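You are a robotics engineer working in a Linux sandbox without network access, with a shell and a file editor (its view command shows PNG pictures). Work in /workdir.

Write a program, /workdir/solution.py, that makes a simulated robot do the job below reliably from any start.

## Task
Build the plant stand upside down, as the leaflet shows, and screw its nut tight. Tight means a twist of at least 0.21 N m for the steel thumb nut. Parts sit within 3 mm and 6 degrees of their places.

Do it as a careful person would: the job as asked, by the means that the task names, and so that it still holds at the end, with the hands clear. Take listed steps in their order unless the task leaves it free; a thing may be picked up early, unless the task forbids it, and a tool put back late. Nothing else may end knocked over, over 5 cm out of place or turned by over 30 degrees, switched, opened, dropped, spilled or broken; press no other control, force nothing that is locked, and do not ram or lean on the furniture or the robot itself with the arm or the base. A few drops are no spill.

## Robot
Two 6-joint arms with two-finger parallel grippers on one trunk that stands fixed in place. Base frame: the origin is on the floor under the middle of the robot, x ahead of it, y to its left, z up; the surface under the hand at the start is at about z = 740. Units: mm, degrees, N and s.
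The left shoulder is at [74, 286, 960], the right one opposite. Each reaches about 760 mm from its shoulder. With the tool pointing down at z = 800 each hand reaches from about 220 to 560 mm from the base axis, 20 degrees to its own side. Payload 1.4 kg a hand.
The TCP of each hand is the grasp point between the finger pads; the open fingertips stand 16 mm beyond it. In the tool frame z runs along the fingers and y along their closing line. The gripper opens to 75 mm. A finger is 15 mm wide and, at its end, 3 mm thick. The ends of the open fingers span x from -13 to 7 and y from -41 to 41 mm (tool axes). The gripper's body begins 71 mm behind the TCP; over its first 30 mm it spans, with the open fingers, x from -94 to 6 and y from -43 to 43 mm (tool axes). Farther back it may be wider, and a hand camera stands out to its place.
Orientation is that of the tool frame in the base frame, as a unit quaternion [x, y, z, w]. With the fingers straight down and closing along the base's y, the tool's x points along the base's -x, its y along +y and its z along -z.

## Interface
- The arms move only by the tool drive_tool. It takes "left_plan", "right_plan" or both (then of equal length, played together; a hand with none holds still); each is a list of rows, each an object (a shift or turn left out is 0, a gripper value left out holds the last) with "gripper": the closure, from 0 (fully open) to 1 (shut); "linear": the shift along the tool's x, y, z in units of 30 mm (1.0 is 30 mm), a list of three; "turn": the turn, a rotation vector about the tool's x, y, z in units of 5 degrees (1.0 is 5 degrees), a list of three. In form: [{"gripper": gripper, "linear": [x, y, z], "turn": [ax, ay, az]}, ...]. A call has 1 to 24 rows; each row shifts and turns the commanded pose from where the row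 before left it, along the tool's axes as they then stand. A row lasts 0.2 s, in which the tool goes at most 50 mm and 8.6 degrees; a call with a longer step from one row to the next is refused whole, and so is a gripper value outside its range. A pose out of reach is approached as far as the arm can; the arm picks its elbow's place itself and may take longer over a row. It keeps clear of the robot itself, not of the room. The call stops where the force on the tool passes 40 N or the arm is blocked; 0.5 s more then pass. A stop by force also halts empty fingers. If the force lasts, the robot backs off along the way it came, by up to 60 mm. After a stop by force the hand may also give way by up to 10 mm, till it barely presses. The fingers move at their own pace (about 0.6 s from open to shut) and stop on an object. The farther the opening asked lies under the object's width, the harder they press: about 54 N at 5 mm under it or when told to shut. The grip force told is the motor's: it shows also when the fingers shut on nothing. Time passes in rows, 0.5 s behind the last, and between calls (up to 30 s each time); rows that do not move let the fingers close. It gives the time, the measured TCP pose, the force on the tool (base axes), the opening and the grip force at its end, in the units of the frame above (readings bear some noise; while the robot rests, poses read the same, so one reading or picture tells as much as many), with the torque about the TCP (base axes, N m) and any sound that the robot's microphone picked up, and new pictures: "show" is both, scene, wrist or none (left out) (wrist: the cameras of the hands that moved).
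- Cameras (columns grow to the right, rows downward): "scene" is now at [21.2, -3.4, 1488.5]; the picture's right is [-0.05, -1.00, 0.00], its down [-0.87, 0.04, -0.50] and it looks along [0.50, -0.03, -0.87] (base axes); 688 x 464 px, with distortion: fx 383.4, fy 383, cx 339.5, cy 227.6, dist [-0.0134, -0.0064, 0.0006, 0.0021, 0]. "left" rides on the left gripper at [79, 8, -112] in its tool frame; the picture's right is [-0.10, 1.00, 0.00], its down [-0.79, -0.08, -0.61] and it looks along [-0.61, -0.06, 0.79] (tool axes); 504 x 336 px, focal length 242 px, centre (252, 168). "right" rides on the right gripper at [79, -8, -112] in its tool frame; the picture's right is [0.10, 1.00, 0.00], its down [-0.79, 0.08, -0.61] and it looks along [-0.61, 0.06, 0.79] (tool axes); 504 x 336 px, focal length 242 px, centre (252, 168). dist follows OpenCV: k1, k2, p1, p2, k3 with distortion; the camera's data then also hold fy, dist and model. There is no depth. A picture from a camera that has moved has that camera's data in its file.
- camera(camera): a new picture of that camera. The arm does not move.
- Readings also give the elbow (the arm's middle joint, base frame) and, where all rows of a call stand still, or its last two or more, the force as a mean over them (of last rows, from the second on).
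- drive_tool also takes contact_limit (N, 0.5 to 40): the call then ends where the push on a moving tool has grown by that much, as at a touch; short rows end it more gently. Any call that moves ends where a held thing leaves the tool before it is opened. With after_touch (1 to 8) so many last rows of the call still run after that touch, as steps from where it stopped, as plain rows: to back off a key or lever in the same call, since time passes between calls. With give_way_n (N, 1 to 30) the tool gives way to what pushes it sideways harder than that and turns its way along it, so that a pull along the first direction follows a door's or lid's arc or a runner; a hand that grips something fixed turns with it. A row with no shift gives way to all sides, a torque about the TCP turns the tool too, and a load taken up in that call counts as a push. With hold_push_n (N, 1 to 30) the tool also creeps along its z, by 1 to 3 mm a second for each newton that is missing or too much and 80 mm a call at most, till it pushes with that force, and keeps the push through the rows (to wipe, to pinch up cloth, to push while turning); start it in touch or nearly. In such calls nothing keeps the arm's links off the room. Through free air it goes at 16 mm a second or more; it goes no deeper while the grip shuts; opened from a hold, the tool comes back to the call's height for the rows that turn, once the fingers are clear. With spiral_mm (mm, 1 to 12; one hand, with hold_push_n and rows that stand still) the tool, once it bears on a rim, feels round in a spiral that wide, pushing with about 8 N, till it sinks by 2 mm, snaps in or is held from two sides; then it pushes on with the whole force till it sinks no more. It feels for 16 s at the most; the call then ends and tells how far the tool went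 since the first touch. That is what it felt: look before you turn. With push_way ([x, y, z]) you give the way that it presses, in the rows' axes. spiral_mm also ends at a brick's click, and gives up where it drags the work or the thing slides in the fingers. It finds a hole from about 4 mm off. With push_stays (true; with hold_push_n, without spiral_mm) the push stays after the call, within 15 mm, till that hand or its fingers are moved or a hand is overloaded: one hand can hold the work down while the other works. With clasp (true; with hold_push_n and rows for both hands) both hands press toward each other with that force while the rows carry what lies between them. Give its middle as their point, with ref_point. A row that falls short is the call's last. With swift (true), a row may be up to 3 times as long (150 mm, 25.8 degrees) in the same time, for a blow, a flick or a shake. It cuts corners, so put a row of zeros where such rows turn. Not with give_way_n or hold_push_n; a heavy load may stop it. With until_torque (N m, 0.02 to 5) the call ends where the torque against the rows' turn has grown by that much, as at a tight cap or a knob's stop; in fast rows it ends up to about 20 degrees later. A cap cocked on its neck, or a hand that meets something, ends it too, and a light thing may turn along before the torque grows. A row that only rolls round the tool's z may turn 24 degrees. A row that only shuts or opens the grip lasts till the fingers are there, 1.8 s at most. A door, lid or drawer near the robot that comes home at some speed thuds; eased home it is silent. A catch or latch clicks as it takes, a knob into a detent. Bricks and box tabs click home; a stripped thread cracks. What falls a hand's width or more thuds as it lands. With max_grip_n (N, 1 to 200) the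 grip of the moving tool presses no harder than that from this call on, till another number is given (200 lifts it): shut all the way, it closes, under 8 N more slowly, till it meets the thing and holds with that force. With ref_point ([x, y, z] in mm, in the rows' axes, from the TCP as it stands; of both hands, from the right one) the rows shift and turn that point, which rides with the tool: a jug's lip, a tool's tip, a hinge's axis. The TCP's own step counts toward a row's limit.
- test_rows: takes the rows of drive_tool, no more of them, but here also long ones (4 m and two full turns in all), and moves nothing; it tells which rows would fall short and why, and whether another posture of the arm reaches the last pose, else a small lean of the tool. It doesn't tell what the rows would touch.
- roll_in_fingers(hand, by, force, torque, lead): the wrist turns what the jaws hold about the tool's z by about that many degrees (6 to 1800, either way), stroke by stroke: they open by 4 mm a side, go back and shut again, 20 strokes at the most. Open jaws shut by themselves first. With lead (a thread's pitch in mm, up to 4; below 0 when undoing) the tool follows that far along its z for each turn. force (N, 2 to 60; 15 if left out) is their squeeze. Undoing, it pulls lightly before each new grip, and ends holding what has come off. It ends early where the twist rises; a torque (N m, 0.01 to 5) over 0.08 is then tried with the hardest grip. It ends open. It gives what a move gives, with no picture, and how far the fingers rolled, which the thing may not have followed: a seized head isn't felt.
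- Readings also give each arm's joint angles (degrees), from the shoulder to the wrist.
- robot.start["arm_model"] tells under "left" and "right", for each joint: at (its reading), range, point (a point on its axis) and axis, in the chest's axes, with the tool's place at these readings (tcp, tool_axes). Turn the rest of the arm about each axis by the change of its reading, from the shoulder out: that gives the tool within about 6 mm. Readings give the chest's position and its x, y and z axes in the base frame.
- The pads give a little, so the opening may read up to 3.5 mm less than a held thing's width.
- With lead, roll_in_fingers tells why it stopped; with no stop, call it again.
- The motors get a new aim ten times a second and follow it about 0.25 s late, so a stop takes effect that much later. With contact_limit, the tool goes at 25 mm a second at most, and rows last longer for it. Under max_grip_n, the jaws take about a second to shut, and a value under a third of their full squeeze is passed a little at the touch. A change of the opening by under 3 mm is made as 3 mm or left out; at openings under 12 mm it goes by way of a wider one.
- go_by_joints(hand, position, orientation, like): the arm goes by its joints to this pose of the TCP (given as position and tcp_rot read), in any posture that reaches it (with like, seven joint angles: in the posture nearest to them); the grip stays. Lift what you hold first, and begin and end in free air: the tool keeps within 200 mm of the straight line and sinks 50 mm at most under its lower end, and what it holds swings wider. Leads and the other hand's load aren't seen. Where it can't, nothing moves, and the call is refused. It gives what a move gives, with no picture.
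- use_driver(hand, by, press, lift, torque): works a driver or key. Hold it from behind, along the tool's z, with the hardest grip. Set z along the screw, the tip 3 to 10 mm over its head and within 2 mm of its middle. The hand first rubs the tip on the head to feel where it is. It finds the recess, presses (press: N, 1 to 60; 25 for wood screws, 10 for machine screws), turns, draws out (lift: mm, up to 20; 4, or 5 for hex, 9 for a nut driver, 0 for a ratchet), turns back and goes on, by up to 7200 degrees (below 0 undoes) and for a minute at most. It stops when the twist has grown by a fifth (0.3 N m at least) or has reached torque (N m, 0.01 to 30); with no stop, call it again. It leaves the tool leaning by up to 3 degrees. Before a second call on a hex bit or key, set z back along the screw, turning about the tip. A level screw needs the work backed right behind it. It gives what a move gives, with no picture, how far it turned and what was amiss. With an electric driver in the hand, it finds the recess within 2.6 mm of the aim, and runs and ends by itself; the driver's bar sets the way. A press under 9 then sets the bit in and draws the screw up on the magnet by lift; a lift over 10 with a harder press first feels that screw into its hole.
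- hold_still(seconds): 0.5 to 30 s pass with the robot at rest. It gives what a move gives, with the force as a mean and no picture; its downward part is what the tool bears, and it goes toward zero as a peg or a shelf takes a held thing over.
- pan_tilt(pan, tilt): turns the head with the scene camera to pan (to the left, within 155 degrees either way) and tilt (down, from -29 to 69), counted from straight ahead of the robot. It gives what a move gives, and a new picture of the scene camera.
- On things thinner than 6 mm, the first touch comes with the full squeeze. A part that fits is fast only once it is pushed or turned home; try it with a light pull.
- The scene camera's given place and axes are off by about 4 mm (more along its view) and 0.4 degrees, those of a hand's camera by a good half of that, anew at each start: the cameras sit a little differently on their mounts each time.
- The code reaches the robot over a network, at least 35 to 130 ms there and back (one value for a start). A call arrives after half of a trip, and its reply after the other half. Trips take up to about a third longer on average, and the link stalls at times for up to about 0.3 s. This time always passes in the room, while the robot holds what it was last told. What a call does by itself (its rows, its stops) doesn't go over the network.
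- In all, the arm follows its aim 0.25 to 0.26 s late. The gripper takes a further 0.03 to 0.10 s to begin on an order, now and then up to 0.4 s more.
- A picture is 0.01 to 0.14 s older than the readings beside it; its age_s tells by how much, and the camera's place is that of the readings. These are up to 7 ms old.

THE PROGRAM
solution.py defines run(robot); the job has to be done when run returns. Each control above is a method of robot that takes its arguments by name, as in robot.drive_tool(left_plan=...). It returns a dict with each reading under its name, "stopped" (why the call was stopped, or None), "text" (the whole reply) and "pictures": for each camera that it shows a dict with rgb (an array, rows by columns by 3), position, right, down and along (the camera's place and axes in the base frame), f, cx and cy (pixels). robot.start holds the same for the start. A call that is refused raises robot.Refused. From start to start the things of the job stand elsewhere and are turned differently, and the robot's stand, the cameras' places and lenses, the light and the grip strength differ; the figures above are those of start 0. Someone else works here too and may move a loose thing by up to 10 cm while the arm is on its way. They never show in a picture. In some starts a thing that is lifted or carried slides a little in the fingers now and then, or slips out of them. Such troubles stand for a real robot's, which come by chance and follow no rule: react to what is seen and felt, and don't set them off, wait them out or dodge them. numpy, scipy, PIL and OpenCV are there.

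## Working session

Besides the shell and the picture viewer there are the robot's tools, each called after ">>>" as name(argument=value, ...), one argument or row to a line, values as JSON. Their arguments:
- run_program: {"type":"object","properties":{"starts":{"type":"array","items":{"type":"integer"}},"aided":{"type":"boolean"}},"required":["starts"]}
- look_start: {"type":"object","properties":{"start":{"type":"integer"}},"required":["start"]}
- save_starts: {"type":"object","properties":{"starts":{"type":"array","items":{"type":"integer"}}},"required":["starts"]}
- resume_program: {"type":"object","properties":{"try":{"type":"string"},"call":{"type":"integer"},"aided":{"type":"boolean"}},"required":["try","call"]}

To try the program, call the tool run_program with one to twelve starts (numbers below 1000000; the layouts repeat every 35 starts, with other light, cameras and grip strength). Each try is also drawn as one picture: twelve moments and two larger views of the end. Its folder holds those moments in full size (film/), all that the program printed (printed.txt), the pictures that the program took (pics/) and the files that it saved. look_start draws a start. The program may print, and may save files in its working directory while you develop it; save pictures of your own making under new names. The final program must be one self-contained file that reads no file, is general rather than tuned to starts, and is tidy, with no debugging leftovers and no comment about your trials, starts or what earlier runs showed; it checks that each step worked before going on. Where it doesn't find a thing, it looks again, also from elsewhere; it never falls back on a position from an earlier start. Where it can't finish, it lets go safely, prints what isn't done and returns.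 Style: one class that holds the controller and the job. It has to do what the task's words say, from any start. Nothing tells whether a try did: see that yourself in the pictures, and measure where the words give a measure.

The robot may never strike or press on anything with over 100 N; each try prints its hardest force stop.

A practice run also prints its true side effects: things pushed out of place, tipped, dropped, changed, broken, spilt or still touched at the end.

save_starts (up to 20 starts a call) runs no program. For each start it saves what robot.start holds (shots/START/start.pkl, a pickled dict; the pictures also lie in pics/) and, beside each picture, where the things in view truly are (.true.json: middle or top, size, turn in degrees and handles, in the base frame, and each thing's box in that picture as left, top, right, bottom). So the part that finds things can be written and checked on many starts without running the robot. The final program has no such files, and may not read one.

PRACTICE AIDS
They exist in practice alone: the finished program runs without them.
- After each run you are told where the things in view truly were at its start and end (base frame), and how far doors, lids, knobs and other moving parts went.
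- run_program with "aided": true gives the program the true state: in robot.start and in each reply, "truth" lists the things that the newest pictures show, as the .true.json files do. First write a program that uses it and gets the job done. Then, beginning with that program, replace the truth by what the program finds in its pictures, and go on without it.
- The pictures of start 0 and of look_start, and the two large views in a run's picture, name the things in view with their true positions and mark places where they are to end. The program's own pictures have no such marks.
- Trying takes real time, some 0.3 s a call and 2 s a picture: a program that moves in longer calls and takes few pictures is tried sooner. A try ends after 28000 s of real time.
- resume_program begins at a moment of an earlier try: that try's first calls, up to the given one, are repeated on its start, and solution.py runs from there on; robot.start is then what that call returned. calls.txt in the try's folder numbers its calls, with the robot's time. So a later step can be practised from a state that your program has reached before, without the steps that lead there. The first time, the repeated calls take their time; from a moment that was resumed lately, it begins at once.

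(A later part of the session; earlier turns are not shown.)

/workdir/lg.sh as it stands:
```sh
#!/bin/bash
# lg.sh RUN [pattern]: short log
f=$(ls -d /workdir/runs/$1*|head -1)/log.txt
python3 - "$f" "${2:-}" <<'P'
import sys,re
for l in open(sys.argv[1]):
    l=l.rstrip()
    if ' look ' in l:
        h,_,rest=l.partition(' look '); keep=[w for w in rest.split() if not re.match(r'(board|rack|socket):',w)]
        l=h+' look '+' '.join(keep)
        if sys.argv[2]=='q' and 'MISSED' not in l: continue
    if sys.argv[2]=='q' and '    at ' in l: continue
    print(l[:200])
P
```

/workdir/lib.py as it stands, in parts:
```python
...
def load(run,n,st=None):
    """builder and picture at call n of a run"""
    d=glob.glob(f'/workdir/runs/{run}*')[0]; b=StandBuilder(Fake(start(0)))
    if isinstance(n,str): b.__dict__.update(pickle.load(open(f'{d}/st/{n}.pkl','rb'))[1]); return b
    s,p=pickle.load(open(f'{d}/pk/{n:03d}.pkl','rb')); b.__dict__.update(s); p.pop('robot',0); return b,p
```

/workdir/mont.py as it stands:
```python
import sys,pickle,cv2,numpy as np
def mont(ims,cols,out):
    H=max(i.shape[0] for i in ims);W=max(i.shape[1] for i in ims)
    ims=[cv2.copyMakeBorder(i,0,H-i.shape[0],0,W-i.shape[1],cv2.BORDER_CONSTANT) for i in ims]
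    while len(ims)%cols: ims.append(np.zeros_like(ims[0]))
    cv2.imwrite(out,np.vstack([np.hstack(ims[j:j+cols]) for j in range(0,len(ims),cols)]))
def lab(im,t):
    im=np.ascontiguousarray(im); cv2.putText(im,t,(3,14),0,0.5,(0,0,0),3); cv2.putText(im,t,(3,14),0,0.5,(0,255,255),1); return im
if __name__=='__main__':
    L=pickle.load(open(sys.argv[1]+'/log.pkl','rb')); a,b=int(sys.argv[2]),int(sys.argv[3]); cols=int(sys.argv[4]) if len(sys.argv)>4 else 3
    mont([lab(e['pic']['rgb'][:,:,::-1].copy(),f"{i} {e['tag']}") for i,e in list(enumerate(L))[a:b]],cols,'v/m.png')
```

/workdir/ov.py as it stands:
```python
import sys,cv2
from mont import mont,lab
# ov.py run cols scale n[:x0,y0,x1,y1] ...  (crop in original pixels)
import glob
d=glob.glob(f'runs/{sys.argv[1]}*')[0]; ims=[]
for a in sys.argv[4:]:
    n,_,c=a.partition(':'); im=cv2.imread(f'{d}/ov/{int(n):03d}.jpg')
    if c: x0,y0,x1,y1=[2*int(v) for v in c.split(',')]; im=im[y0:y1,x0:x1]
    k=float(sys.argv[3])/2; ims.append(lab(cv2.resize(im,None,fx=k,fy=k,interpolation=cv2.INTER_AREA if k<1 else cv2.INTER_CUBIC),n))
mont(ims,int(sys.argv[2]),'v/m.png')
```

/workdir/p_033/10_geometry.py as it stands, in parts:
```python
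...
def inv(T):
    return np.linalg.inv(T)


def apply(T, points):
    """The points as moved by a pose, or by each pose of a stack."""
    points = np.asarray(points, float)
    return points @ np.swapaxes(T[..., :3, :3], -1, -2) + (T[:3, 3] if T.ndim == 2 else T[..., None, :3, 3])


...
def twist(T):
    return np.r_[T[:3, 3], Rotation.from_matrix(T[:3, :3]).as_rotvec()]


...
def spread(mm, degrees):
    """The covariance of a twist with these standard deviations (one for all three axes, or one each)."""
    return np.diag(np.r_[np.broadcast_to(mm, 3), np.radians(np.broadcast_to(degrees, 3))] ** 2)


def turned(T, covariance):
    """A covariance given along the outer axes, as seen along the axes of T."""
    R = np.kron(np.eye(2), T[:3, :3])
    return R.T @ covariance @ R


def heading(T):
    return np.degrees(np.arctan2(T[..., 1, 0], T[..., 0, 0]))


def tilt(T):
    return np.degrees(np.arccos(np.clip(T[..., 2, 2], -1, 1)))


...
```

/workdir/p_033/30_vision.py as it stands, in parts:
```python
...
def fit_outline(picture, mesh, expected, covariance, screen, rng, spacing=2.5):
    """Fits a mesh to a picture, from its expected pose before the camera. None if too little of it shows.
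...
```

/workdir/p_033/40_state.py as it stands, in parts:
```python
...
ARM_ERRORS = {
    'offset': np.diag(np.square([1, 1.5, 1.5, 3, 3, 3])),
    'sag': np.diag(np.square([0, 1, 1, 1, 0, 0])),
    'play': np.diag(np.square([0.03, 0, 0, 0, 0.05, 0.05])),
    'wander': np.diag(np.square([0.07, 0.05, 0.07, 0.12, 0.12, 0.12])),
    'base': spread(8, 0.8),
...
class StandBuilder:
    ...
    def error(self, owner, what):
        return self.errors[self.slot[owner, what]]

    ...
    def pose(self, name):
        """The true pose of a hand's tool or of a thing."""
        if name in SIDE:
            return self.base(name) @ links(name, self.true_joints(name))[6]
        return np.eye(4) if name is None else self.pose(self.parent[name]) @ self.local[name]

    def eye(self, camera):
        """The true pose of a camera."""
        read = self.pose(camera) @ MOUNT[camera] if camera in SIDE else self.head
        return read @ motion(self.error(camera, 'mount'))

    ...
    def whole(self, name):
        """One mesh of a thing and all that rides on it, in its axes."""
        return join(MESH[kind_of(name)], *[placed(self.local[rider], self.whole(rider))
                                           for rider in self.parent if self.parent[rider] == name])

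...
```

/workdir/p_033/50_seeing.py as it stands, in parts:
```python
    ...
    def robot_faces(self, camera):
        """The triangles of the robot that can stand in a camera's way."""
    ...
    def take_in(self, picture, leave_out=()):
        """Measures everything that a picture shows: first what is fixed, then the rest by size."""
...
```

>>> run_program(
  starts=[109,75,92,79,82,101,102,80,81,83,84,85],
)

```text
start 109: the program ran to its end; ended at 723 s after 479 calls; force stops 0; side effects: none; picture: runs/033_start109/film.png
truly, at the start (base frame, mm): round stand top middle [425.0, 80.0, 839.0], turned -90.0 degrees; maple cleat middle [264.0, 267.0, 761.0], turned -180.0 degrees; turned pillar middle [347.0, 347.0, 775.0], turned 10.0 degrees; curved walnut leg middle [409.0, -90.0, 810.0], turned 0.0 degrees; curved walnut leg middle [409.0, -146.0, 810.0], turned 0.0 degrees; curved walnut leg middle [409.0, -202.0, 810.0], turned 0.0 degrees; curved walnut leg middle [409.0, -258.0, 810.0], turned 0.0 degrees; brass leg plate middle [533.0, 266.0, 758.0], turned -85.0 degrees; steel thumb nut middle [397.0, 496.0, 748.0], turned -96.0 degrees; plant stand board middle [385.0, 80.0, 746.0], turned -90.0 degrees; pillar holder middle [465.0, 370.0, 763.0], turned -90.0 degrees; leg holder middle [384.0, -174.0, 768.0], turned -90.0 degrees; plant stand leaflet middle [685.0, 55.0, 873.0], turned -89.0 degrees
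truly, at the end (base frame, mm): round stand top middle [278.0, 40.0, 839.0], turned 94.0 degrees; maple cleat middle [279.0, 40.0, 777.0], turned 94.0 degrees; turned pillar middle [279.0, 40.0, 833.0], turned -85.0 degrees; curved walnut leg middle [215.0, 35.0, 904.0], turned -175.0 degrees; curved walnut leg middle [284.0, -24.0, 904.0], turned -85.0 degrees; curved walnut leg middle [343.0, 46.0, 904.0], turned 5.0 degrees; curved walnut leg middle [272.0, 111.0, 933.0], turned 95.0 degrees; brass leg plate middle [533.0, 266.0, 758.0], turned -85.0 degrees; steel thumb nut middle [397.0, 496.0, 748.0], turned -96.0 degrees; pillar holder middle [465.0, 370.0, 763.0], turned -90.0 degrees; leg holder middle [384.0, -175.0, 768.0], turned -90.0 degrees
Stopped: the leg4 is not found. Not fitted: leg4, plate, nut. The nut is not tight.
fitted ['cleat', 'pillar', 'leg1', 'leg2', 'leg3'] real 924s cpu 95s

start 75: the program ran to its end; ended at 985 s after 788 calls; force stops 0; side effects: none; picture: runs/033_start75/film.png
truly, at the start (base frame, mm): round stand top middle [525.0, 80.0, 839.0], turned -90.0 degrees; maple cleat middle [399.0, 293.0, 761.0], turned 29.0 degrees; turned pillar middle [598.0, 449.0, 815.0], turned 134.0 degrees; curved walnut leg middle [509.0, -90.0, 810.0], turned 0.0 degrees; curved walnut leg middle [509.0, -146.0, 810.0], turned 0.0 degrees; curved walnut leg middle [509.0, -202.0, 810.0], turned 0.0 degrees; curved walnut leg middle [509.0, -258.0, 810.0], turned 0.0 degrees; brass leg plate middle [605.0, 246.0, 758.0], turned -56.0 degrees; steel thumb nut middle [510.0, 496.0, 748.0], turned -80.0 degrees; plant stand board middle [485.0, 80.0, 746.0], turned -90.0 degrees; pillar holder middle [565.0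, 370.0, 763.0], turned -90.0 degrees; leg holder middle [484.0, -174.0, 768.0], turned -90.0 degrees
truly, at the end (base frame, mm): round stand top middle [373.0, 35.0, 839.0], turned 86.0 degrees; maple cleat middle [374.0, 35.0, 777.0], turned 86.0 degrees; turned pillar middle [374.0, 35.0, 833.0], turned -96.0 degrees; curved walnut leg middle [367.0, -29.0, 904.0], turned -96.0 degrees; curved walnut leg middle [309.0, 42.0, 904.0], turned 174.0 degrees; curved walnut leg middle [438.0, 29.0, 904.0], turned -6.0 degrees; curved walnut leg middle [380.0, 99.0, 904.0], turned 84.0 degrees; brass leg plate middle [373.0, 35.0, 903.0], turned -157.0 degrees; steel thumb nut middle [373.0, 35.0, 917.0], turned 55.0 degrees; leg holder middle [484.0, -174.0, 768.0], turned -90.0 degrees; pillar holder middle [565.0, 370.0, 763.0], turned -90.0 degrees
The stand is built, and its nut took a twist of 0.38 N m.
fitted ['cleat', 'pillar', 'leg1', 'leg2', 'leg3', 'leg4', 'plate', 'nut'] real 1488s cpu 85s

start 92: the program ran to its end; ended at 1029 s after 734 calls; force stops 0; side effects: none; picture: runs/033_start92/film.png
truly, at the start (base frame, mm): round stand top middle [525.0, 30.0, 839.0], turned -90.0 degrees; maple cleat middle [374.0, 86.0, 761.0], turned -76.0 degrees; turned pillar middle [542.0, 382.0, 815.0], turned -108.0 degrees; curved walnut leg middle [509.0, -140.0, 810.0], turned 0.0 degrees; curved walnut leg middle [509.0, -196.0, 810.0], turned 0.0 degrees; curved walnut leg middle [509.0, -252.0, 810.0], turned 0.0 degrees; curved walnut leg middle [509.0, -308.0, 810.0], turned 0.0 degrees; brass leg plate middle [614.0, 190.0, 758.0], turned 129.0 degrees; steel thumb nut middle [432.0, 443.0, 752.0], turned 108.0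 degrees; plant stand board middle [485.0, 30.0, 746.0], turned -90.0 degrees; leg holder middle [484.0, -224.0, 768.0], turned -90.0 degrees; pillar holder middle [565.0, 320.0, 763.0], turned -90.0 degrees
truly, at the end (base frame, mm): round stand top middle [380.0, 0.0, 839.0], turned 104.0 degrees; maple cleat middle [380.0, 0.0, 777.0], turned 104.0 degrees; turned pillar middle [380.0, 0.0, 833.0], turned 12.0 degrees; curved walnut leg middle [393.0, -63.0, 904.0], turned -78.0 degrees; curved walnut leg middle [316.0, -13.0, 904.0], turned -168.0 degrees; curved walnut leg middle [443.0, 13.0, 904.0], turned 12.0 degrees; curved walnut leg middle [367.0, 63.0, 904.0], turned 102.0 degrees; brass leg plate middle [380.0, 0.0, 903.0], turned 51.0 degrees; steel thumb nut middle [380.0, 0.0, 917.0], turned -127.0 degrees; leg holder middle [484.0, -224.0, 768.0], turned -90.0 degrees
The stand is built, and its nut took a twist of 0.42 N m.
fitted ['cleat', 'pillar', 'leg1', 'leg2', 'leg3', 'leg4', 'plate', 'nut'] real 1639s cpu 110s

start 79: the program ran to its end; ended at 1111 s after 835 calls; force stops 0; side effects: none; picture: runs/033_start79/film.png
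truly, at the start (base frame, mm): round stand top middle [530.0, 42.0, 839.0], turned -89.0 degrees; maple cleat middle [370.0, 214.0, 761.0], turned -163.0 degrees; turned pillar middle [693.0, 370.0, 764.0], turned -84.0 degrees; curved walnut leg middle [517.0, -128.0, 810.0], turned 1.0 degrees; curved walnut leg middle [517.0, -184.0, 810.0], turned 1.0 degrees; curved walnut leg middle [518.0, -240.0, 810.0], turned 1.0 degrees; curved walnut leg middle [519.0, -296.0, 810.0], turned 1.0 degrees; brass leg plate middle [618.0, 181.0, 758.0], turned -13.0 degrees; steel thumb nut middle [396.0, 284.0, 760.0], turned -103.0 degrees; leg holder middle [493.0, -212.0, 768.0], turned -89.0 degrees; pillar holder middle [565.0, 333.0, 763.0], turned -89.0 degrees
truly, at the end (base frame, mm): round stand top middle [387.0, 9.0, 839.0], turned 85.0 degrees; maple cleat middle [387.0, 9.0, 777.0], turned 85.0 degrees; turned pillar middle [387.0, 9.0, 833.0], turned 84.0 degrees; curved walnut leg middle [380.0, -55.0, 904.0], turned -96.0 degrees; curved walnut leg middle [323.0, 16.0, 904.0], turned 174.0 degrees; curved walnut leg middle [451.0, 2.0, 904.0], turned -6.0 degrees; curved walnut leg middle [394.0, 73.0, 904.0], turned 84.0 degrees; brass leg plate middle [386.0, 9.0, 903.0], turned -120.0 degrees; steel thumb nut middle [387.0, 9.0, 917.0], turned 144.0 degrees; leg holder middle [493.0, -212.0, 768.0], turned -89.0 degrees
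The stand is built, and its nut took a twist of 0.39 N m.
fitted ['cleat', 'pillar', 'leg1', 'leg2', 'leg3', 'leg4', 'plate', 'nut'] real 1650s cpu 114s

start 82: the program ran to its end; ended at 1029 s after 699 calls; force stops 0; side effects: none; picture: runs/033_start82/film.png
truly, at the start (base frame, mm): round stand top middle [525.0, 30.0, 839.0], turned -90.0 degrees; maple cleat middle [359.0, 234.0, 761.0], turned -1.0 degrees; turned pillar middle [585.0, 200.0, 775.0], turned 87.0 degrees; curved walnut leg middle [509.0, -140.0, 810.0], turned 0.0 degrees; curved walnut leg middle [509.0, -196.0, 810.0], turned 0.0 degrees; curved walnut leg middle [509.0, -252.0, 810.0], turned 0.0 degrees; curved walnut leg middle [509.0, -308.0, 810.0], turned 0.0 degrees; brass leg plate middle [630.0, 193.0, 758.0], turned 66.0 degrees; steel thumb nut middle [502.0, 418.0, 760.0], turned 40.0 degrees; leg holder middle [484.0, -224.0, 768.0], turned -90.0 degrees; pillar holder middle [565.0, 320.0, 763.0], turned -90.0 degrees
truly, at the end (base frame, mm): round stand top middle [384.0, -3.0, 839.0], turned 86.0 degrees; maple cleat middle [384.0, -3.0, 777.0], turned -94.0 degrees; turned pillar middle [384.0, -3.0, 833.0], turned -6.0 degrees; curved walnut leg middle [377.0, -67.0, 904.0], turned -96.0 degrees; curved walnut leg middle [319.0, 3.0, 904.0], turned 174.0 degrees; curved walnut leg middle [448.0, -9.0, 904.0], turned -6.0 degrees; curved walnut leg middle [390.0, 61.0, 904.0], turned 84.0 degrees; brass leg plate middle [383.0, -2.0, 903.0], turned -33.0 degrees; steel thumb nut middle [384.0, -3.0, 917.0], turned -99.0 degrees; leg holder middle [484.0, -224.0, 768.0], turned -90.0 degrees; pillar holder middle [565.0, 320.0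, 763.0], turned -90.0 degrees
The stand is built, and its nut took a twist of 0.41 N m.
fitted ['cleat', 'pillar', 'leg1', 'leg2', 'leg3', 'leg4', 'plate', 'nut'] real 1581s cpu 94s

start 101: the program ran to its end; ended at 1003 s after 713 calls; force stops 0; side effects: none; picture: runs/033_start101/film.png
truly, at the start (base frame, mm): round stand top middle [475.0, -20.0, 839.0], turned -90.0 degrees; maple cleat middle [333.0, 189.0, 761.0], turned -149.0 degrees; curved walnut leg middle [459.0, -190.0, 810.0], turned 0.0 degrees; curved walnut leg middle [459.0, -246.0, 810.0], turned 0.0 degrees; curved walnut leg middle [459.0, -302.0, 810.0], turned 0.0 degrees; curved walnut leg middle [459.0, -358.0, 810.0], turned 0.0 degrees; brass leg plate middle [555.0, 129.0, 758.0], turned -40.0 degrees; steel thumb nut middle [432.0, 401.0, 748.0], turned 151.0 degrees; plant stand board middle [435.0, -20.0, 746.0], turned -90.0 degrees; leg holder middle [434.0, -274.0, 768.0], turned -90.0 degrees; pillar holder middle [515.0, 270.0, 763.0], turned -90.0 degrees
truly, at the end (base frame, mm): round stand top middle [358.0, -5.0, 839.0], turned 87.0 degrees; maple cleat middle [358.0, -5.0, 777.0], turned 86.0 degrees; turned pillar middle [358.0, -5.0, 833.0], turned 175.0 degrees; curved walnut leg middle [353.0, -69.0, 904.0], turned -95.0 degrees; curved walnut leg middle [294.0, 1.0, 904.0], turned 175.0 degrees; curved walnut leg middle [423.0, -11.0, 904.0], turned -5.0 degrees; curved walnut leg middle [364.0, 60.0, 904.0], turned 85.0 degrees; brass leg plate middle [358.0, -4.0, 903.0], turned -116.0 degrees; steel thumb nut middle [358.0, -5.0, 917.0], turned -96.0 degrees; leg holder middle [434.0, -274.0, 768.0], turned -90.0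 degrees; pillar holder middle [515.0, 270.0, 763.0], turned -90.0 degrees
The stand is built, and its nut took a twist of 0.39 N m.
fitted ['cleat', 'pillar', 'leg1', 'leg2', 'leg3', 'leg4', 'plate', 'nut'] real 1518s cpu 103s

start 102: the program ran to its end; ended at 95 s after 38 calls; force stops 0; side effects: none; picture: runs/033_start102/film.png
truly, at the start (base frame, mm): round stand top middle [272.0, -401.0, 839.0], turned -136.0 degrees; maple cleat middle [204.0, -226.0, 761.0], turned -41.0 degrees; turned pillar middle [434.0, -11.0, 815.0], turned 86.0 degrees; curved walnut leg middle [138.0, -507.0, 810.0], turned -46.0 degrees; curved walnut leg middle [98.0, -545.0, 810.0], turned -46.0 degrees; curved walnut leg middle [57.0, -584.0, 810.0], turned -46.0 degrees; curved walnut leg middle [17.0, -623.0, 810.0], turned -46.0 degrees; brass leg plate middle [446.0, -320.0, 758.0], turned -25.0 degrees; steel thumb nut middle [507.0, -96.0, 760.0], turned -68.0 degrees; leg holder middle [60.0, -546.0, 768.0], turned -136.0 degrees; pillar holder middle [510.0, -230.0, 763.0], turned -136.0 degrees; plant stand board middle [245.0, -372.0, 746.0], turned -136.0 degrees; plant stand leaflet middle [474.0, -568.0, 873.0], turned -134.0 degrees
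truly, at the end (base frame, mm): round stand top middle [272.0, -401.0, 839.0], turned -136.0 degrees; maple cleat middle [204.0, -226.0, 761.0], turned -41.0 degrees; turned pillar middle [434.0, -11.0, 815.0], turned 86.0 degrees; curved walnut leg middle [138.0, -507.0, 810.0], turned -46.0 degrees; curved walnut leg middle [98.0, -545.0, 810.0], turned -46.0 degrees; curved walnut leg middle [57.0, -584.0, 810.0], turned -46.0 degrees; curved walnut leg middle [17.0, -623.0, 810.0], turned -46.0 degrees; brass leg plate middle [446.0, -320.0, 758.0], turned -25.0 degrees; steel thumb nut middle [507.0, -96.0, 760.0], turned -68.0 degrees; pillar holder middle [510.0, -230.0, 763.0], turned -136.0 degrees; plant stand board middle [245.0, -372.0, 746.0], turned -136.0 degrees
          ~~~~~~~~~^^^^^^^^^^^^^^^^^^^^^^^^
  File "solution.py", line 739, in supported
    lean = np.arcsin(BOARD_THICKNESS / max(foot.max(), 18))
                                           ~~~~~~~~^^
    return umr_maximum(a, axis, None, out, keepdims, initial, where)
ValueError: zero-size array to reduction operation maximum which has no identity

fitted [] real 93s cpu 15s

start 80: the program ran to its end; ended at 938 s after 692 calls; force stops 0; side effects: none; picture: runs/033_start80/film.png
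truly, at the start (base frame, mm): round stand top middle [527.0, 0.0, 839.0], turned -92.0 degrees; maple cleat middle [386.0, 100.0, 761.0], turned -74.0 degrees; turned pillar middle [385.0, 288.0, 815.0], turned 26.0 degrees; curved walnut leg middle [506.0, -169.0, 810.0], turned -2.0 degrees; curved walnut leg middle [505.0, -225.0, 810.0], turned -2.0 degrees; curved walnut leg middle [503.0, -281.0, 810.0], turned -2.0 degrees; curved walnut leg middle [502.0, -337.0, 810.0], turned -2.0 degrees; brass leg plate middle [597.0, 143.0, 758.0], turned -11.0 degrees; steel thumb nut middle [485.0, 353.0, 760.0], turned -138.0 degrees; plant stand board middle [487.0, 1.0, 746.0], turned -92.0 degrees; leg holder middle [479.0, -253.0, 768.0], turned -92.0 degrees; pillar holder middle [574.0, 289.0, 763.0], turned -92.0 degrees
truly, at the end (base frame, mm): round stand top middle [390.0, -12.0, 839.0], turned 19.0 degrees; maple cleat middle [390.0, -12.0, 777.0], turned 19.0 degrees; turned pillar middle [390.0, -12.0, 833.0], turned 107.0 degrees; curved walnut leg middle [328.0, -31.0, 904.0], turned -163.0 degrees; curved walnut leg middle [372.0, 50.0, 904.0], turned 107.0 degrees; curved walnut leg middle [452.0, 7.0, 904.0], turned 17.0 degrees; curved walnut leg middle [409.0, -74.0, 904.0], turned -73.0 degrees; brass leg plate middle [390.0, -11.0, 903.0], turned -82.0 degrees; steel thumb nut middle [390.0, -12.0, 917.0], turned 21.0 degrees; leg holder middle [479.0, -253.0, 768.0], turned -91.0 degrees
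The stand is built, and its nut took a twist of 0.39 N m.
fitted ['cleat', 'pillar', 'leg1', 'leg2', 'leg3', 'leg4', 'plate', 'nut'] real 1472s cpu 87s

start 81: the program ran to its end; ended at 892 s after 636 calls; force stops 0; side effects: none; picture: runs/033_start81/film.png
truly, at the start (base frame, mm): round stand top middle [478.0, -74.0, 839.0], turned -89.0 degrees; maple cleat middle [300.0, 53.0, 761.0], turned 83.0 degrees; turned pillar middle [404.0, 374.0, 764.0], turned -179.0 degrees; curved walnut leg middle [465.0, -244.0, 810.0], turned 1.0 degrees; curved walnut leg middle [466.0, -300.0, 810.0], turned 1.0 degrees; curved walnut leg middle [467.0, -356.0, 810.0], turned 1.0 degrees; curved walnut leg middle [468.0, -412.0, 810.0], turned 1.0 degrees; brass leg plate middle [484.0, 114.0, 758.0], turned 43.0 degrees; steel thumb nut middle [428.0, 252.0, 760.0], turned 60.0 degrees; leg holder middle [441.0, -329.0, 768.0], turned -89.0 degrees; plant stand board middle [438.0, -75.0, 746.0], turned -89.0 degrees; pillar holder middle [513.0, 217.0, 763.0], turned -89.0 degrees
truly, at the end (base frame, mm): round stand top middle [353.0, -12.0, 839.0], turned 57.0 degrees; maple cleat middle [352.0, -12.0, 777.0], turned -124.0 degrees; turned pillar middle [352.0, -12.0, 833.0], turned -126.0 degrees; curved walnut leg middle [300.0, 26.0, 904.0], turned 144.0 degrees; curved walnut leg middle [315.0, -64.0, 904.0], turned -126.0 degrees; curved walnut leg middle [390.0, 41.0, 904.0], turned 54.0 degrees; curved walnut leg middle [405.0, -49.0, 904.0], turned -36.0 degrees; brass leg plate middle [352.0, -12.0, 903.0], turned 17.0 degrees; steel thumb nut middle [353.0, -12.0, 917.0], turned -70.0 degrees; leg holder middle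 [442.0, -329.0, 768.0], turned -89.0 degrees; pillar holder middle [513.0, 217.0, 763.0], turned -89.0 degrees
The stand is built, and its nut took a twist of 0.42 N m.
fitted ['cleat', 'pillar', 'leg1', 'leg2', 'leg3', 'leg4', 'plate', 'nut'] real 1423s cpu 73s

start 83: the program ran to its end; ended at 837 s after 605 calls; force stops 0; side effects: none; picture: runs/033_start83/film.png
truly, at the start (base frame, mm): round stand top middle [528.0, -14.0, 839.0], turned -90.0 degrees; maple cleat middle [329.0, 152.0, 761.0], turned -82.0 degrees; turned pillar middle [529.0, 342.0, 815.0], turned -54.0 degrees; curved walnut leg middle [513.0, -184.0, 810.0], turned 0.0 degrees; curved walnut leg middle [513.0, -240.0, 810.0], turned 0.0 degrees; curved walnut leg middle [513.0, -296.0, 810.0], turned 0.0 degrees; curved walnut leg middle [513.0, -352.0, 810.0], turned 0.0 degrees; brass leg plate middle [601.0, 126.0, 758.0], turned -114.0 degrees; steel thumb nut middle [417.0, 383.0, 760.0], turned -77.0 degrees; pillar holder middle [568.0, 276.0, 763.0], turned -90.0 degrees; plant stand board middle [488.0, -15.0, 746.0], turned -90.0 degrees; leg holder middle [488.0, -269.0, 768.0], turned -90.0 degrees
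truly, at the end (base frame, mm): round stand top middle [384.0, -38.0, 839.0], turned 108.0 degrees; maple cleat middle [384.0, -38.0, 777.0], turned 108.0 degrees; turned pillar middle [384.0, -38.0, 833.0], turned 107.0 degrees; curved walnut leg middle [403.0, -100.0, 904.0], turned -73.0 degrees; curved walnut leg middle [322.0, -57.0, 904.0], turned -163.0 degrees; curved walnut leg middle [446.0, -19.0, 904.0], turned 17.0 degrees; curved walnut leg middle [365.0, 24.0, 904.0], turned 107.0 degrees; brass leg plate middle [384.0, -38.0, 903.0], turned -175.0 degrees; steel thumb nut middle [384.0, -38.0, 917.0], turned -137.0 degrees; leg holder middle [488.0, -269.0, 768.0], turned -90.0 degrees
The stand is built, and its nut took a twist of 0.35 N m.
fitted ['cleat', 'pillar', 'leg1', 'leg2', 'leg3', 'leg4', 'plate', 'nut'] real 1316s cpu 74s

start 84: the program ran to its end; ended at 857 s after 614 calls; force stops 0; side effects: none; picture: runs/033_start84/film.png
truly, at the start (base frame, mm): round stand top middle [343.0, -124.0, 839.0], turned 104.0 degrees; maple cleat middle [371.0, 101.0, 761.0], turned 136.0 degrees; turned pillar middle [459.0, 377.0, 763.0], turned -96.0 degrees; curved walnut leg middle [453.0, -276.0, 810.0], turned 0.0 degrees; curved walnut leg middle [453.0, -332.0, 810.0], turned 0.0 degrees; curved walnut leg middle [453.0, -388.0, 810.0], turned 0.0 degrees; curved walnut leg middle [453.0, -444.0, 810.0], turned 0.0 degrees; brass leg plate middle [504.0, -115.0, 758.0], turned -10.0 degrees; steel thumb nut middle [302.0, 282.0, 760.0], turned -157.0 degrees; plant stand board middle [429.0, -106.0, 746.0], turned -90.0 degrees; leg holder middle [428.0, -360.0, 768.0], turned -90.0 degrees; pillar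 holder middle [509.0, 184.0, 763.0], turned -90.0 degrees
truly, at the end (base frame, mm): round stand top middle [349.0, -48.0, 839.0], turned 32.0 degrees; maple cleat middle [348.0, -48.0, 777.0], turned 32.0 degrees; turned pillar middle [348.0, -48.0, 833.0], turned 31.0 degrees; curved walnut leg middle [381.0, -103.0, 904.0], turned -59.0 degrees; curved walnut leg middle [403.0, -15.0, 904.0], turned 31.0 degrees; curved walnut leg middle [292.0, -81.0, 904.0], turned -149.0 degrees; curved walnut leg middle [315.0, 8.0, 904.0], turned 121.0 degrees; brass leg plate middle [348.0, -48.0, 903.0], turned 27.0 degrees; steel thumb nut middle [349.0, -48.0, 917.0], turned 136.0 degrees; leg holder middle [428.0, -360.0, 768.0], turned -90.0 degrees; pillar holder middle [509.0, 184.0, 763.0], turned -90.0 degrees
The stand is built, and its nut took a twist of 0.38 N m.
fitted ['cleat', 'pillar', 'leg1', 'leg2', 'leg3', 'leg4', 'plate', 'nut'] real 1317s cpu 78s

start 85: the program ran to its end; ended at 966 s after 643 calls; force stops 0; side effects: none; picture: runs/033_start85/film.png
truly, at the start (base frame, mm): round stand top middle [427.0, 59.0, 839.0], turned -90.0 degrees; maple cleat middle [250.0, 271.0, 761.0], turned -104.0 degrees; turned pillar middle [472.0, 452.0, 815.0], turned -59.0 degrees; curved walnut leg middle [413.0, -111.0, 810.0], turned 0.0 degrees; curved walnut leg middle [413.0, -167.0, 810.0], turned 0.0 degrees; curved walnut leg middle [413.0, -223.0, 810.0], turned 0.0 degrees; curved walnut leg middle [414.0, -279.0, 810.0], turned 0.0 degrees; brass leg plate middle [456.0, 229.0, 758.0], turned -90.0 degrees; steel thumb nut middle [336.0, 437.0, 760.0], turned -95.0 degrees; plant stand board middle [387.0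, 59.0, 746.0], turned -90.0 degrees; pillar holder middle [465.0, 350.0, 763.0], turned -90.0 degrees; leg holder middle [388.0, -195.0, 768.0], turned -90.0 degrees; plant stand leaflet middle [681.0, 156.0, 873.0], turned -95.0 degrees
truly, at the end (base frame, mm): round stand top middle [296.0, 34.0, 839.0], turned 97.0 degrees; maple cleat middle [297.0, 34.0, 777.0], turned 97.0 degrees; turned pillar middle [297.0, 34.0, 833.0], turned 96.0 degrees; curved walnut leg middle [233.0, 27.0, 904.0], turned -174.0 degrees; curved walnut leg middle [304.0, -30.0, 904.0], turned -84.0 degrees; curved walnut leg middle [361.0, 40.0, 904.0], turned 6.0 degrees; curved walnut leg middle [290.0, 98.0, 904.0], turned 96.0 degrees; brass leg plate middle [297.0, 34.0, 903.0], turned 42.0 degrees; steel thumb nut middle [296.0, 34.0, 917.0], turned 107.0 degrees; pillar holder middle [466.0, 350.0, 763.0], turned -90.0 degrees; leg holder middle [388.0, -195.0, 768.0], turned -90.0 degrees
The stand is built, and its nut took a twist of 0.34 N m.
fitted ['cleat', 'pillar', 'leg1', 'leg2', 'leg3', 'leg4', 'plate', 'nut'] real 1444s cpu 95s
```

```bash
cd /workdir; cp -r p p_033; ./lg.sh 033_start109 | sed -n '/leg3_done/,$p' | sed -E 's/(leg[1-3]|cleat|plate|nut):[0-9./]+ ?//g' | cut -c1-150 | head -70
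```

```text
[349 515s] MARK leg3_done
[353 527s] look left doubt 0.4 leg4:0.81/26/0
[353 527s] find top True [286.3  43.  751.6] yaw 20 tilt 0 top:0.65/249/1 pillar:0.83/180/16 
[353 527s] locate top True
[353 527s] move stand [286.3  43.  751.6] 20 -> [285.7  43.3 751.8] -85
[353 527s] take top left lean 10 [ -1.2   1.2 167. ]
[356 535s] look left doubt 0.4 top:0.66/124/0 pillar:0.85/257/8 WIDE-leg4:0.75/65/1 
[358 536s] look left doubt 0.4 top:0.64/126/1 pillar:0.85/287/4 leg4:0.71/54/0 
[360 539s]  took True gap 6.9 [ 1.1  0.   0.9 -0.3 -0.1  0.2]
[369 552s] look left doubt 0.4 top:0.64/125/2 pillar:0.83/254/5 leg4:0.76/73/1
[369 552s]  stand at [281.5  42.  751.8] -85
[369 552s] take leg4 right lean 18 [19.9  0.  36.3]
[372 556s] look right doubt 0.3 leg4:0.80/212/6
[374 558s] look right doubt 0.3 leg4:0.68/140/2
[376 560s]  took True gap 13.2 [ 0.6  0.  -0.1  0.   0.1  0. ]
[378 562s] look right doubt 0.4 leg4:0.59/133/2
[378 562s] MARK leg4_held
[382 574s] look right doubt 0.5 top:0.64/29/1 pillar:0.83/131/3 leg4:0.75/130/2 
[388 588s] SLID leg4 left [-4.7  0.5  5.2  1.2  1.4  1.7]
[388 588s] look left doubt 0.5 top:0.32/44/4 WIDE-top:0.78/50/17 pillar:0.81/144/23 WIDE-WIDE-leg4:0.28/141/4 leg4:0.81/1
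[388 588s] MARK leg4_gate
[390 590s]    at [ 0.  -0.6  7.1 -0.   0.2  0.2] want [ 0.5 -0.1  6. ] push 0.0
[391 590s] look right doubt 0.5 top:0.48/39/6 pillar:0.11/180/4 WIDE-pillar:0.84/154/8 leg4:0.77/126/32 WIDE-leg4:0.77/129/14 WIDE-nut:
[392 590s] look left doubt 0.4 top:0.44/45/3 WIDE-top:0.82/47/7 pillar:0.56/151/4 WIDE-leg4:0.72/156/34 WIDE-leg4:0.77/156/12 
[394 594s]    at [-0.6 -0.6 -2.7 -0.3 -0.2  0.3] want [ 0.4 -0.  -5. ] push 1.5
[396 596s]    at [-0.1 -1.  -3.  -0.4 -0.5  0.1] want [ 1.3  0.3 -5.7] push 2.5
[398 599s]    at [ 0.4 -1.4 -2.5 -0.2 -0.2  0.1] want [ 1.3  0.3 -5. ] push 1.5
[400 601s]    at [ 0.5 -1.2 -2.5 -0.3 -0.5 -0.1] want [ 1.4  1.2 -5.4] push 2.5
[402 602s]    at [-0.8 -1.   8.9 -0.1 -0.1 -0.1] want [ 0.5 -0.   6. ] push 0.0
[403 602s] look right doubt 0.6 top:0.44/38/3 pillar:0.19/180/12 WIDE-pillar:0.86/153/8 WIDE-leg4:0.77/126/20 WIDE-nut:
[404 602s] look left doubt 0.4 top:0.48/45/6 WIDE-top:0.81/47/6 pillar:0.56/153/2 WIDE-leg4:0.71/161/11 
[406 606s]    at [ 2.5  0.6 -4.  -0.3 -0.1  0.3] want [ 1.4  1.1 -5. ] push 1.5
[406 606s] enter leg4 True
[408 607s]    at [ 2.5 -0.3 -4.3 -0.6 -0.5  0.3] want [ -0.  -0. -12.] push 0.5
[410 608s]    at [ 2.6 -0.5 -4.5 -0.8 -0.7  0.2] want [ -0.   -0.  -11.3] push 3.8
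[412 609s]    at [ 2.5 -0.6 -4.8 -0.7 -0.6  0.3] want [ -0.   -0.  -11.5] push 6.0
[414 611s]    at [ 3.  -0.8 -4.7 -0.6 -0.5  0.2] want [ -0.   -0.  -11.8] push 6.0
[416 612s]    at [ 2.9 -1.  -4.6 -0.7 -0.5  0.1] want [ -0.   -0.  -11.7] push 6.0
[423 615s] look right doubt 0.6 top:0.31/24/0 pillar:0.21/103/3 WIDE-pillar:0.80/89/5 leg4:0.67/182/21 WIDE-
[424 615s] look left doubt 0.4 top:0.47/45/5 WIDE-top:0.81/48/6 pillar:0.54/145/4 WIDE-pillar:0.81/120/7 WIDE-leg4:0.38/165/28 WIDE-leg4:
[428 623s] look left doubt 0.5 top:0.51/19/1 pillar:0.23/24/3 WIDE-leg4:0.29/206/5 WIDE-leg4:0.34/196/9 WIDE-MISSED leg4
[430 624s] look left doubt 0.5 top:0.80/21/0 pillar:0.52/24/1 leg4:0.27/207/4 WIDE-leg4:0.38/201/16 MISSED leg4
[432 626s] look left doubt 0.5 top:0.70/22/0 pillar:0.52/33/4 leg4:0.25/204/1 WIDE-leg4:0.38/206/17 MISSED leg4
[432 626s] leg4 seated at [ 0.2 -0.1 38.9] True
[434 631s] look scene top:0.43/147/7 WIDE-top:0.61/153/5 pillar:0.85/81/22 leg4:0.34/100/2 WIDE-leg4:0.61/95/12 
[436 635s] look left doubt 0.4 top:0.63/112/4 pillar:0.84/122/15 WIDE-WIDE-
[436 635s] find leg4 True [188.7  41.7 732.7] yaw -149 tilt 89 leg4:0.61/53/3
[441 645s] look right doubt 0.4 top:0.46/257/13 WIDE-top:0.46/255/2 pillar:0.81/194/25 
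[441 645s] find leg4 False
[444 650s] look scene top:0.60/161/2 pillar:0.85/90/0 leg4:0.13/32/5 MISSED leg4
[444 650s] find leg4 True [525.5 770.9 739.6] yaw 116 tilt 83 leg4:0.51/51/2 WIDE-leg4:0.51/51/1
[446 655s] look left doubt 1.6
[446 655s] find leg4 False
[448 659s] look scene top:0.60/161/1 pillar:0.85/90/0 leg4:0.51/51/0 WIDE-leg4:0.50/52/0 
[450 663s] look left doubt 1.6
[450 663s] find leg4 False
[452 667s] look left doubt 0.4 MISSED leg4
[452 667s] find leg4 False
[454 670s] look left doubt 0.4 top:0.62/60/2 MISSED leg4
[454 670s] find leg4 False
[457 677s] look right doubt 0.4 top:0.52/229/11 WIDE-top:0.52/227/4 pillar:0.81/124/7 MISSED leg4
[457 677s] find leg4 True [199.3 611.3 750.1] yaw -138 tilt 92 leg4:0.52/35/0
[460 684s] look left doubt 0.5 
[460 684s] find leg4 False
[463 689s] look right doubt 0.5 top:0.60/101/0 MISSED leg4
[463 689s] find leg4 False
[466 694s] look left doubt 0.5 leg4:0.22/105/6 WIDE-leg4:0.23/103/1 MISSED leg4
[466 694s] find leg4 True [476.2 753.  753. ] yaw 110 tilt 91 leg4:0.56/66/0
[468 698s] look left doubt 1.5
[468 698s] find leg4 False
```

```bash
cd /workdir; python ov.py 033_start109 3 0.55 382 388 391 392 404 424
```

```text
(no output)
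```

View /workdir/v/m.png

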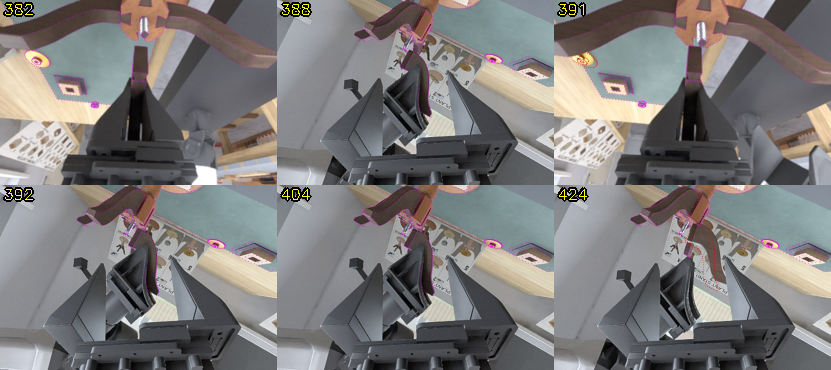

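```bash
cd /workdir; python - <<'E'
import cv2,numpy as np
d='runs/033_start109/ov/'
a=[cv2.imread(d+f'{n}.jpg')[0:460,250:720] for n in (388,392,424)]
b=[cv2.imread(d+f'{n}.jpg')[0:460,270:740] for n in (382,391,423)]
cv2.imwrite('v/m.png',cv2.resize(np.vstack([np.hstack(a),np.hstack(b)]),None,fx=1.15,fy=1.15))
E
./lg.sh 033_start109 | sed -n '/take leg4/,/enter leg4/p' | grep " look " | cut -c1-330
```

```text
[372 556s] look right doubt 0.3 leg4:0.80/212/6
[374 558s] look right doubt 0.3 leg4:0.68/140/2
[378 562s] look right doubt 0.4 leg4:0.59/133/2
[382 574s] look right doubt 0.5 top:0.64/29/1 pillar:0.83/131/3 leg1:0.59/210/6 leg3:0.72/191/5 leg4:0.75/130/2 plate:0.76/68/1 nut:0.62/26/0
[388 588s] look left doubt 0.5 top:0.32/44/4 WIDE-top:0.78/50/17 pillar:0.81/144/23 leg1:0.68/124/26 WIDE-leg1:0.78/117/7 leg2:0.73/47/31 WIDE-leg2:0.80/48/3 leg3:0.74/24/0 leg4:0.28/141/4 leg4:0.81/1
[391 590s] look right doubt 0.5 top:0.48/39/6 pillar:0.11/180/4 WIDE-pillar:0.84/154/8 leg1:0.56/213/13 leg3:0.71/207/4 leg4:0.77/126/32 WIDE-leg4:0.77/129/14 plate:0.34/55/1 WIDE-plate:0.37/53/0 nut:
[392 590s] look left doubt 0.4 top:0.44/45/3 WIDE-top:0.82/47/7 cleat:0.84/13/7 pillar:0.56/151/4 leg1:0.32/143/9 WIDE-leg1:0.77/122/7 leg2:0.80/45/11 leg4:0.72/156/34 WIDE-leg4:0.77/156/12 plate:0.86
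[403 602s] look right doubt 0.6 top:0.44/38/3 pillar:0.19/180/12 WIDE-pillar:0.86/153/8 leg1:0.58/216/39 WIDE-leg1:0.59/213/8 leg3:0.72/196/0 leg4:0.77/126/20 plate:0.33/55/0 WIDE-plate:0.34/52/0 nut:
[404 602s] look left doubt 0.4 top:0.48/45/6 WIDE-top:0.81/47/6 cleat:0.87/13/7 pillar:0.56/153/2 leg1:0.31/145/23 WIDE-leg1:0.76/123/9 leg2:0.81/45/9 leg4:0.71/161/11 plate:0.85/50/0
```

View /workdir/v/m.png

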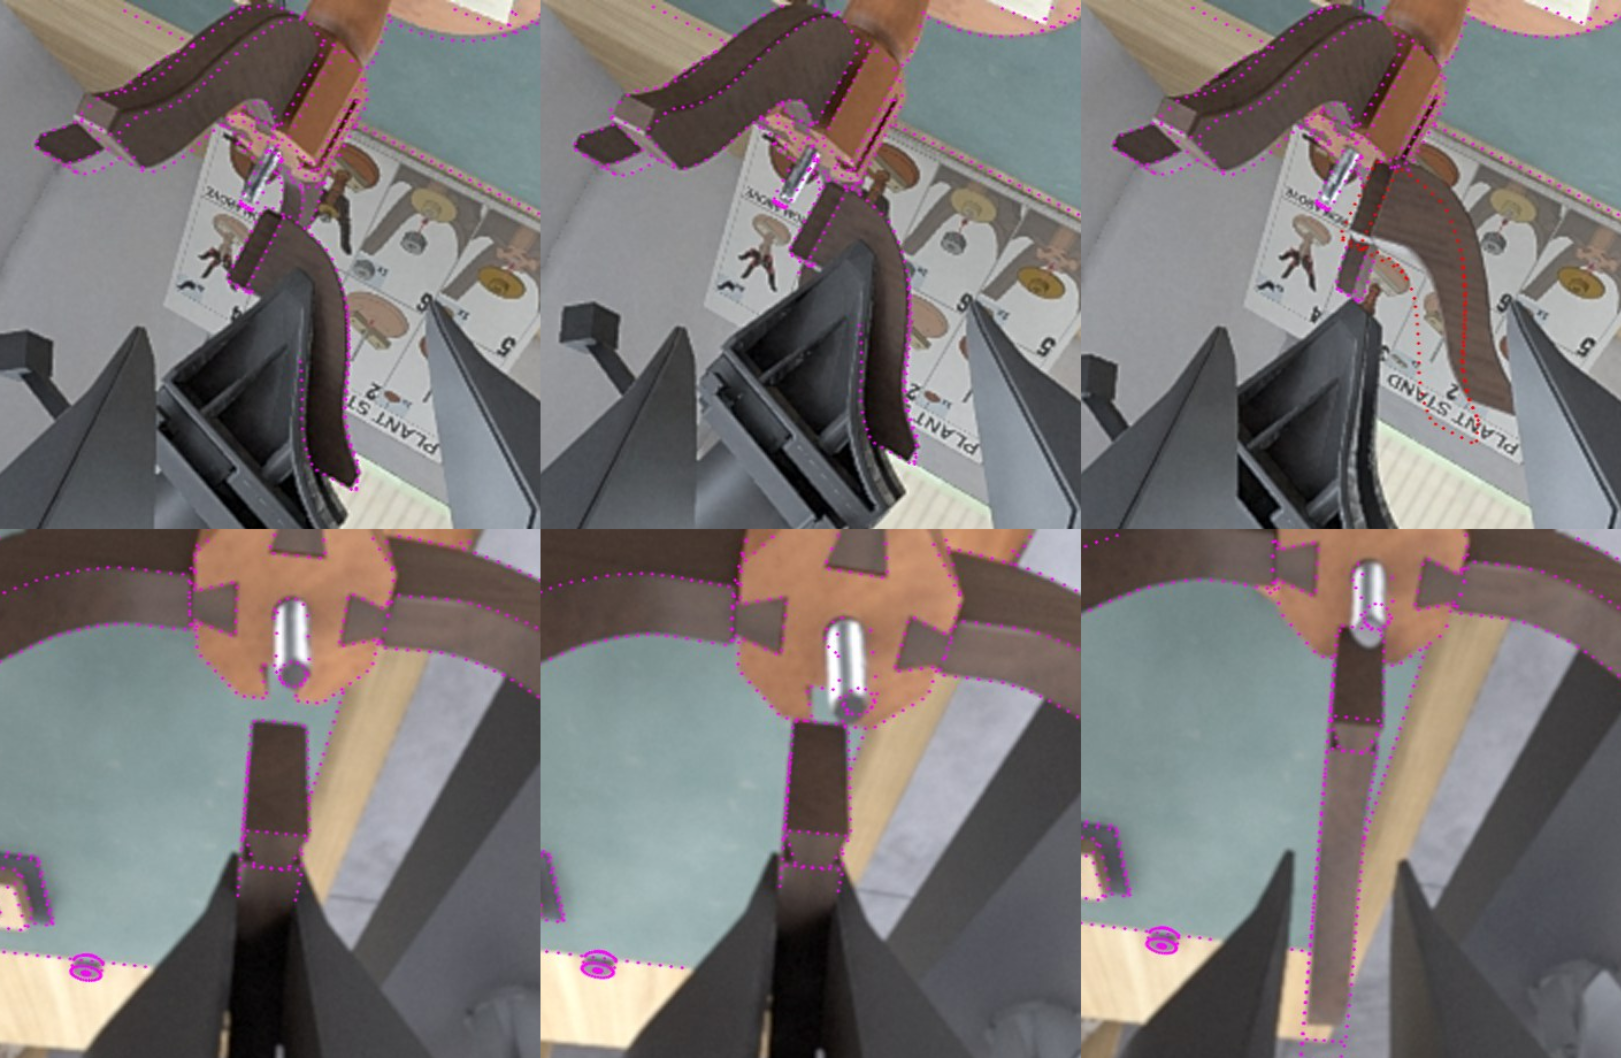

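```bash
cd /workdir; export OMP_NUM_THREADS=1 OPENBLAS_NUM_THREADS=1; sed -n '/leg4_held/,/leg4_gate/p' runs/033_start109/log.txt | cut -c1-420; python - <<'E'
from lib import *
b,p=load('033_start109',388); print(b.joints['left'],b.wanted['left'],p.get('age_s'),b.slack['left'])
for k in ARM_ERRORS: print(k,b.error('left',k), np.sqrt(np.diag(b.covariance[b.slot['left',k],b.slot['left',k]])))
v=inv(b.eye('left')); rob=apply(v,b.robot_faces('left')); rob=rob[rob[...,2].min(1)>5]
for n in('top','board'):
    f=fit_outline(p,b.whole(n),v@b.pose(n),turned(b.pose(n),spread(4,1.)),rob,b.rng)
    print(n,f['support'],f['length'],twist(f['pose']@inv(v@b.pose(n)))*[1,1,1,57,57,57], (b.eye('left')@f['pose']-b.pose(n))[:3,3])
print(b.pose('left')[:3,3],b.eye('left')[:3,3],b.pose('top')[:3,3],heading(b.pose('top')))
for n in (353,356,358,369,382,391,392,403,404,423,424):
    b,p=load('033_start109',n); b.take_in(p); print(n,p['camera'],b.pose('top')[:3,3],heading(b.pose('top')).round(1),tilt(b.pose('top')).round(1),b.joints[p['camera']].round(), b.pose('pillar')[:3,3]-b.pose('top')[:3,3])
E
```

```text
[378 562s] MARK leg4_held
[382 574s] look right doubt 0.5 board:0.92/33/0 socket:0.77/147/1 top:0.64/29/1 pillar:0.83/131/3 leg1:0.59/210/6 leg3:0.72/191/5 leg4:0.75/130/2 plate:0.76/68/1 nut:0.62/26/0 
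[388 588s] SLID leg4 left [-4.7  0.5  5.2  1.2  1.4  1.7]
[388 588s] look left doubt 0.5 board:0.71/27/4 socket:0.55/116/8 top:0.32/44/4 WIDE-top:0.78/50/17 pillar:0.81/144/23 leg1:0.68/124/26 WIDE-leg1:0.78/117/7 leg2:0.73/47/31 WIDE-leg2:0.80/48/3 leg3:0.74/24/0 leg4:0.28/141/4 leg4:0.81/156/2 plate:0.54/50/0 WIDE-plate:0.87/50/5 
[388 588s] MARK leg4_gate
[ 86.01 -55.02 149.44  48.68 136.14  84.43] [ 85.55 -54.98 149.55  48.65 135.61  84.33] 0.097 [-1. -1.  1. -1. -1. -1.]
offset [ 0.21  0.38 -0.24 -2.61  1.71 -1.51] [0.61 0.09 0.12 0.07 0.03 0.11]
sag [ 0.    0.58 -0.17  2.62  0.    0.  ] [0.   0.1  0.23 0.41 0.   0.  ]
play [-0.02  0.    0.    0.    0.01  0.03] [0.01 0.   0.   0.   0.02 0.02]
wander [-0.  0.  0. -0.  0. -0.] [0.07 0.05 0.07 0.12 0.12 0.12]
base [-8.65 -0.84 -1.71  0.   -0.02 -0.01] [3.18 2.73 1.54 0.   0.   0.01]
mount [ 1.72 -0.7  -0.9  -0.   -0.    0.  ] [0.23 0.11 0.14 0.   0.   0.  ]
top 0.7574093866146806 445.2104769844492 [ 1.2  -0.66 -0.51 -0.09  0.65  0.55] [-0.08  5.89 -2.9 ]
board 0.800309369729172 670.8079928081214 [ 1.14 -0.21 -0.12  0.03  0.64  0.57] [-0.63  6.9  -3.09]
[156.01 118.16 980.89] [ 18.03 136.1  979.66] [281.4   41.16 751.8 ] -84.72398256227733
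353 left [285.88  45.63 751.77] 20.2 0.1 [ -3.  26. 121.  51.  38.   4.] [-0.38  0.24 18.2 ]
356 left [286.48  42.51 751.68] 19.9 0.3 [47. 15. 90. 68. 92. 23.] [-0.52  0.46 18.16]
358 left [286.48  42.9  751.79] 19.8 0.3 [46. 17. 95. 62. 92. 23.] [-0.5   0.52 18.12]
369 left [281.47  42.01 751.83] -84.8 0.2 [ 48.  15.  90.  75.  77. -80.] [ 0.73  0.3  18.11]
382 right [281.4   41.16 751.8 ] -84.7 0.2 [ 56.  37.  59.  77.  78. -35.] [ 0.59  0.4  18.12]
391 right [280.16  42.   751.41] -84.5 0.7 [ 56.  37.  63.  73.  76. -38.] [ 0.57 -0.05 18.53]
392 left [277.82  48.87 751.32] -84.2 1.1 [ 86. -55. 150.  49. 136.  85.] [ 0.77 -0.3  18.57]
403 right [280.07  42.45 751.38] -84.4 0.9 [ 56.  37.  62.  74.  76. -38.] [ 0.78 -0.39 18.75]
404 left [277.76  49.31 751.21] -84.2 1.2 [ 86. -55. 150.  49. 136.  85.] [ 0.98 -0.6  18.87]
423 right [278.98  41.03 751.12] -83.9 1.1 [ 56.  36.  56.  80.  77. -36.] [ 1.16 -0.68 19.7 ]
424 left [276.19  51.44 751.01] -83.5 1.4 [ 86. -55. 150.  49. 136.  85.] [ 1.43 -0.7  16.17]
```

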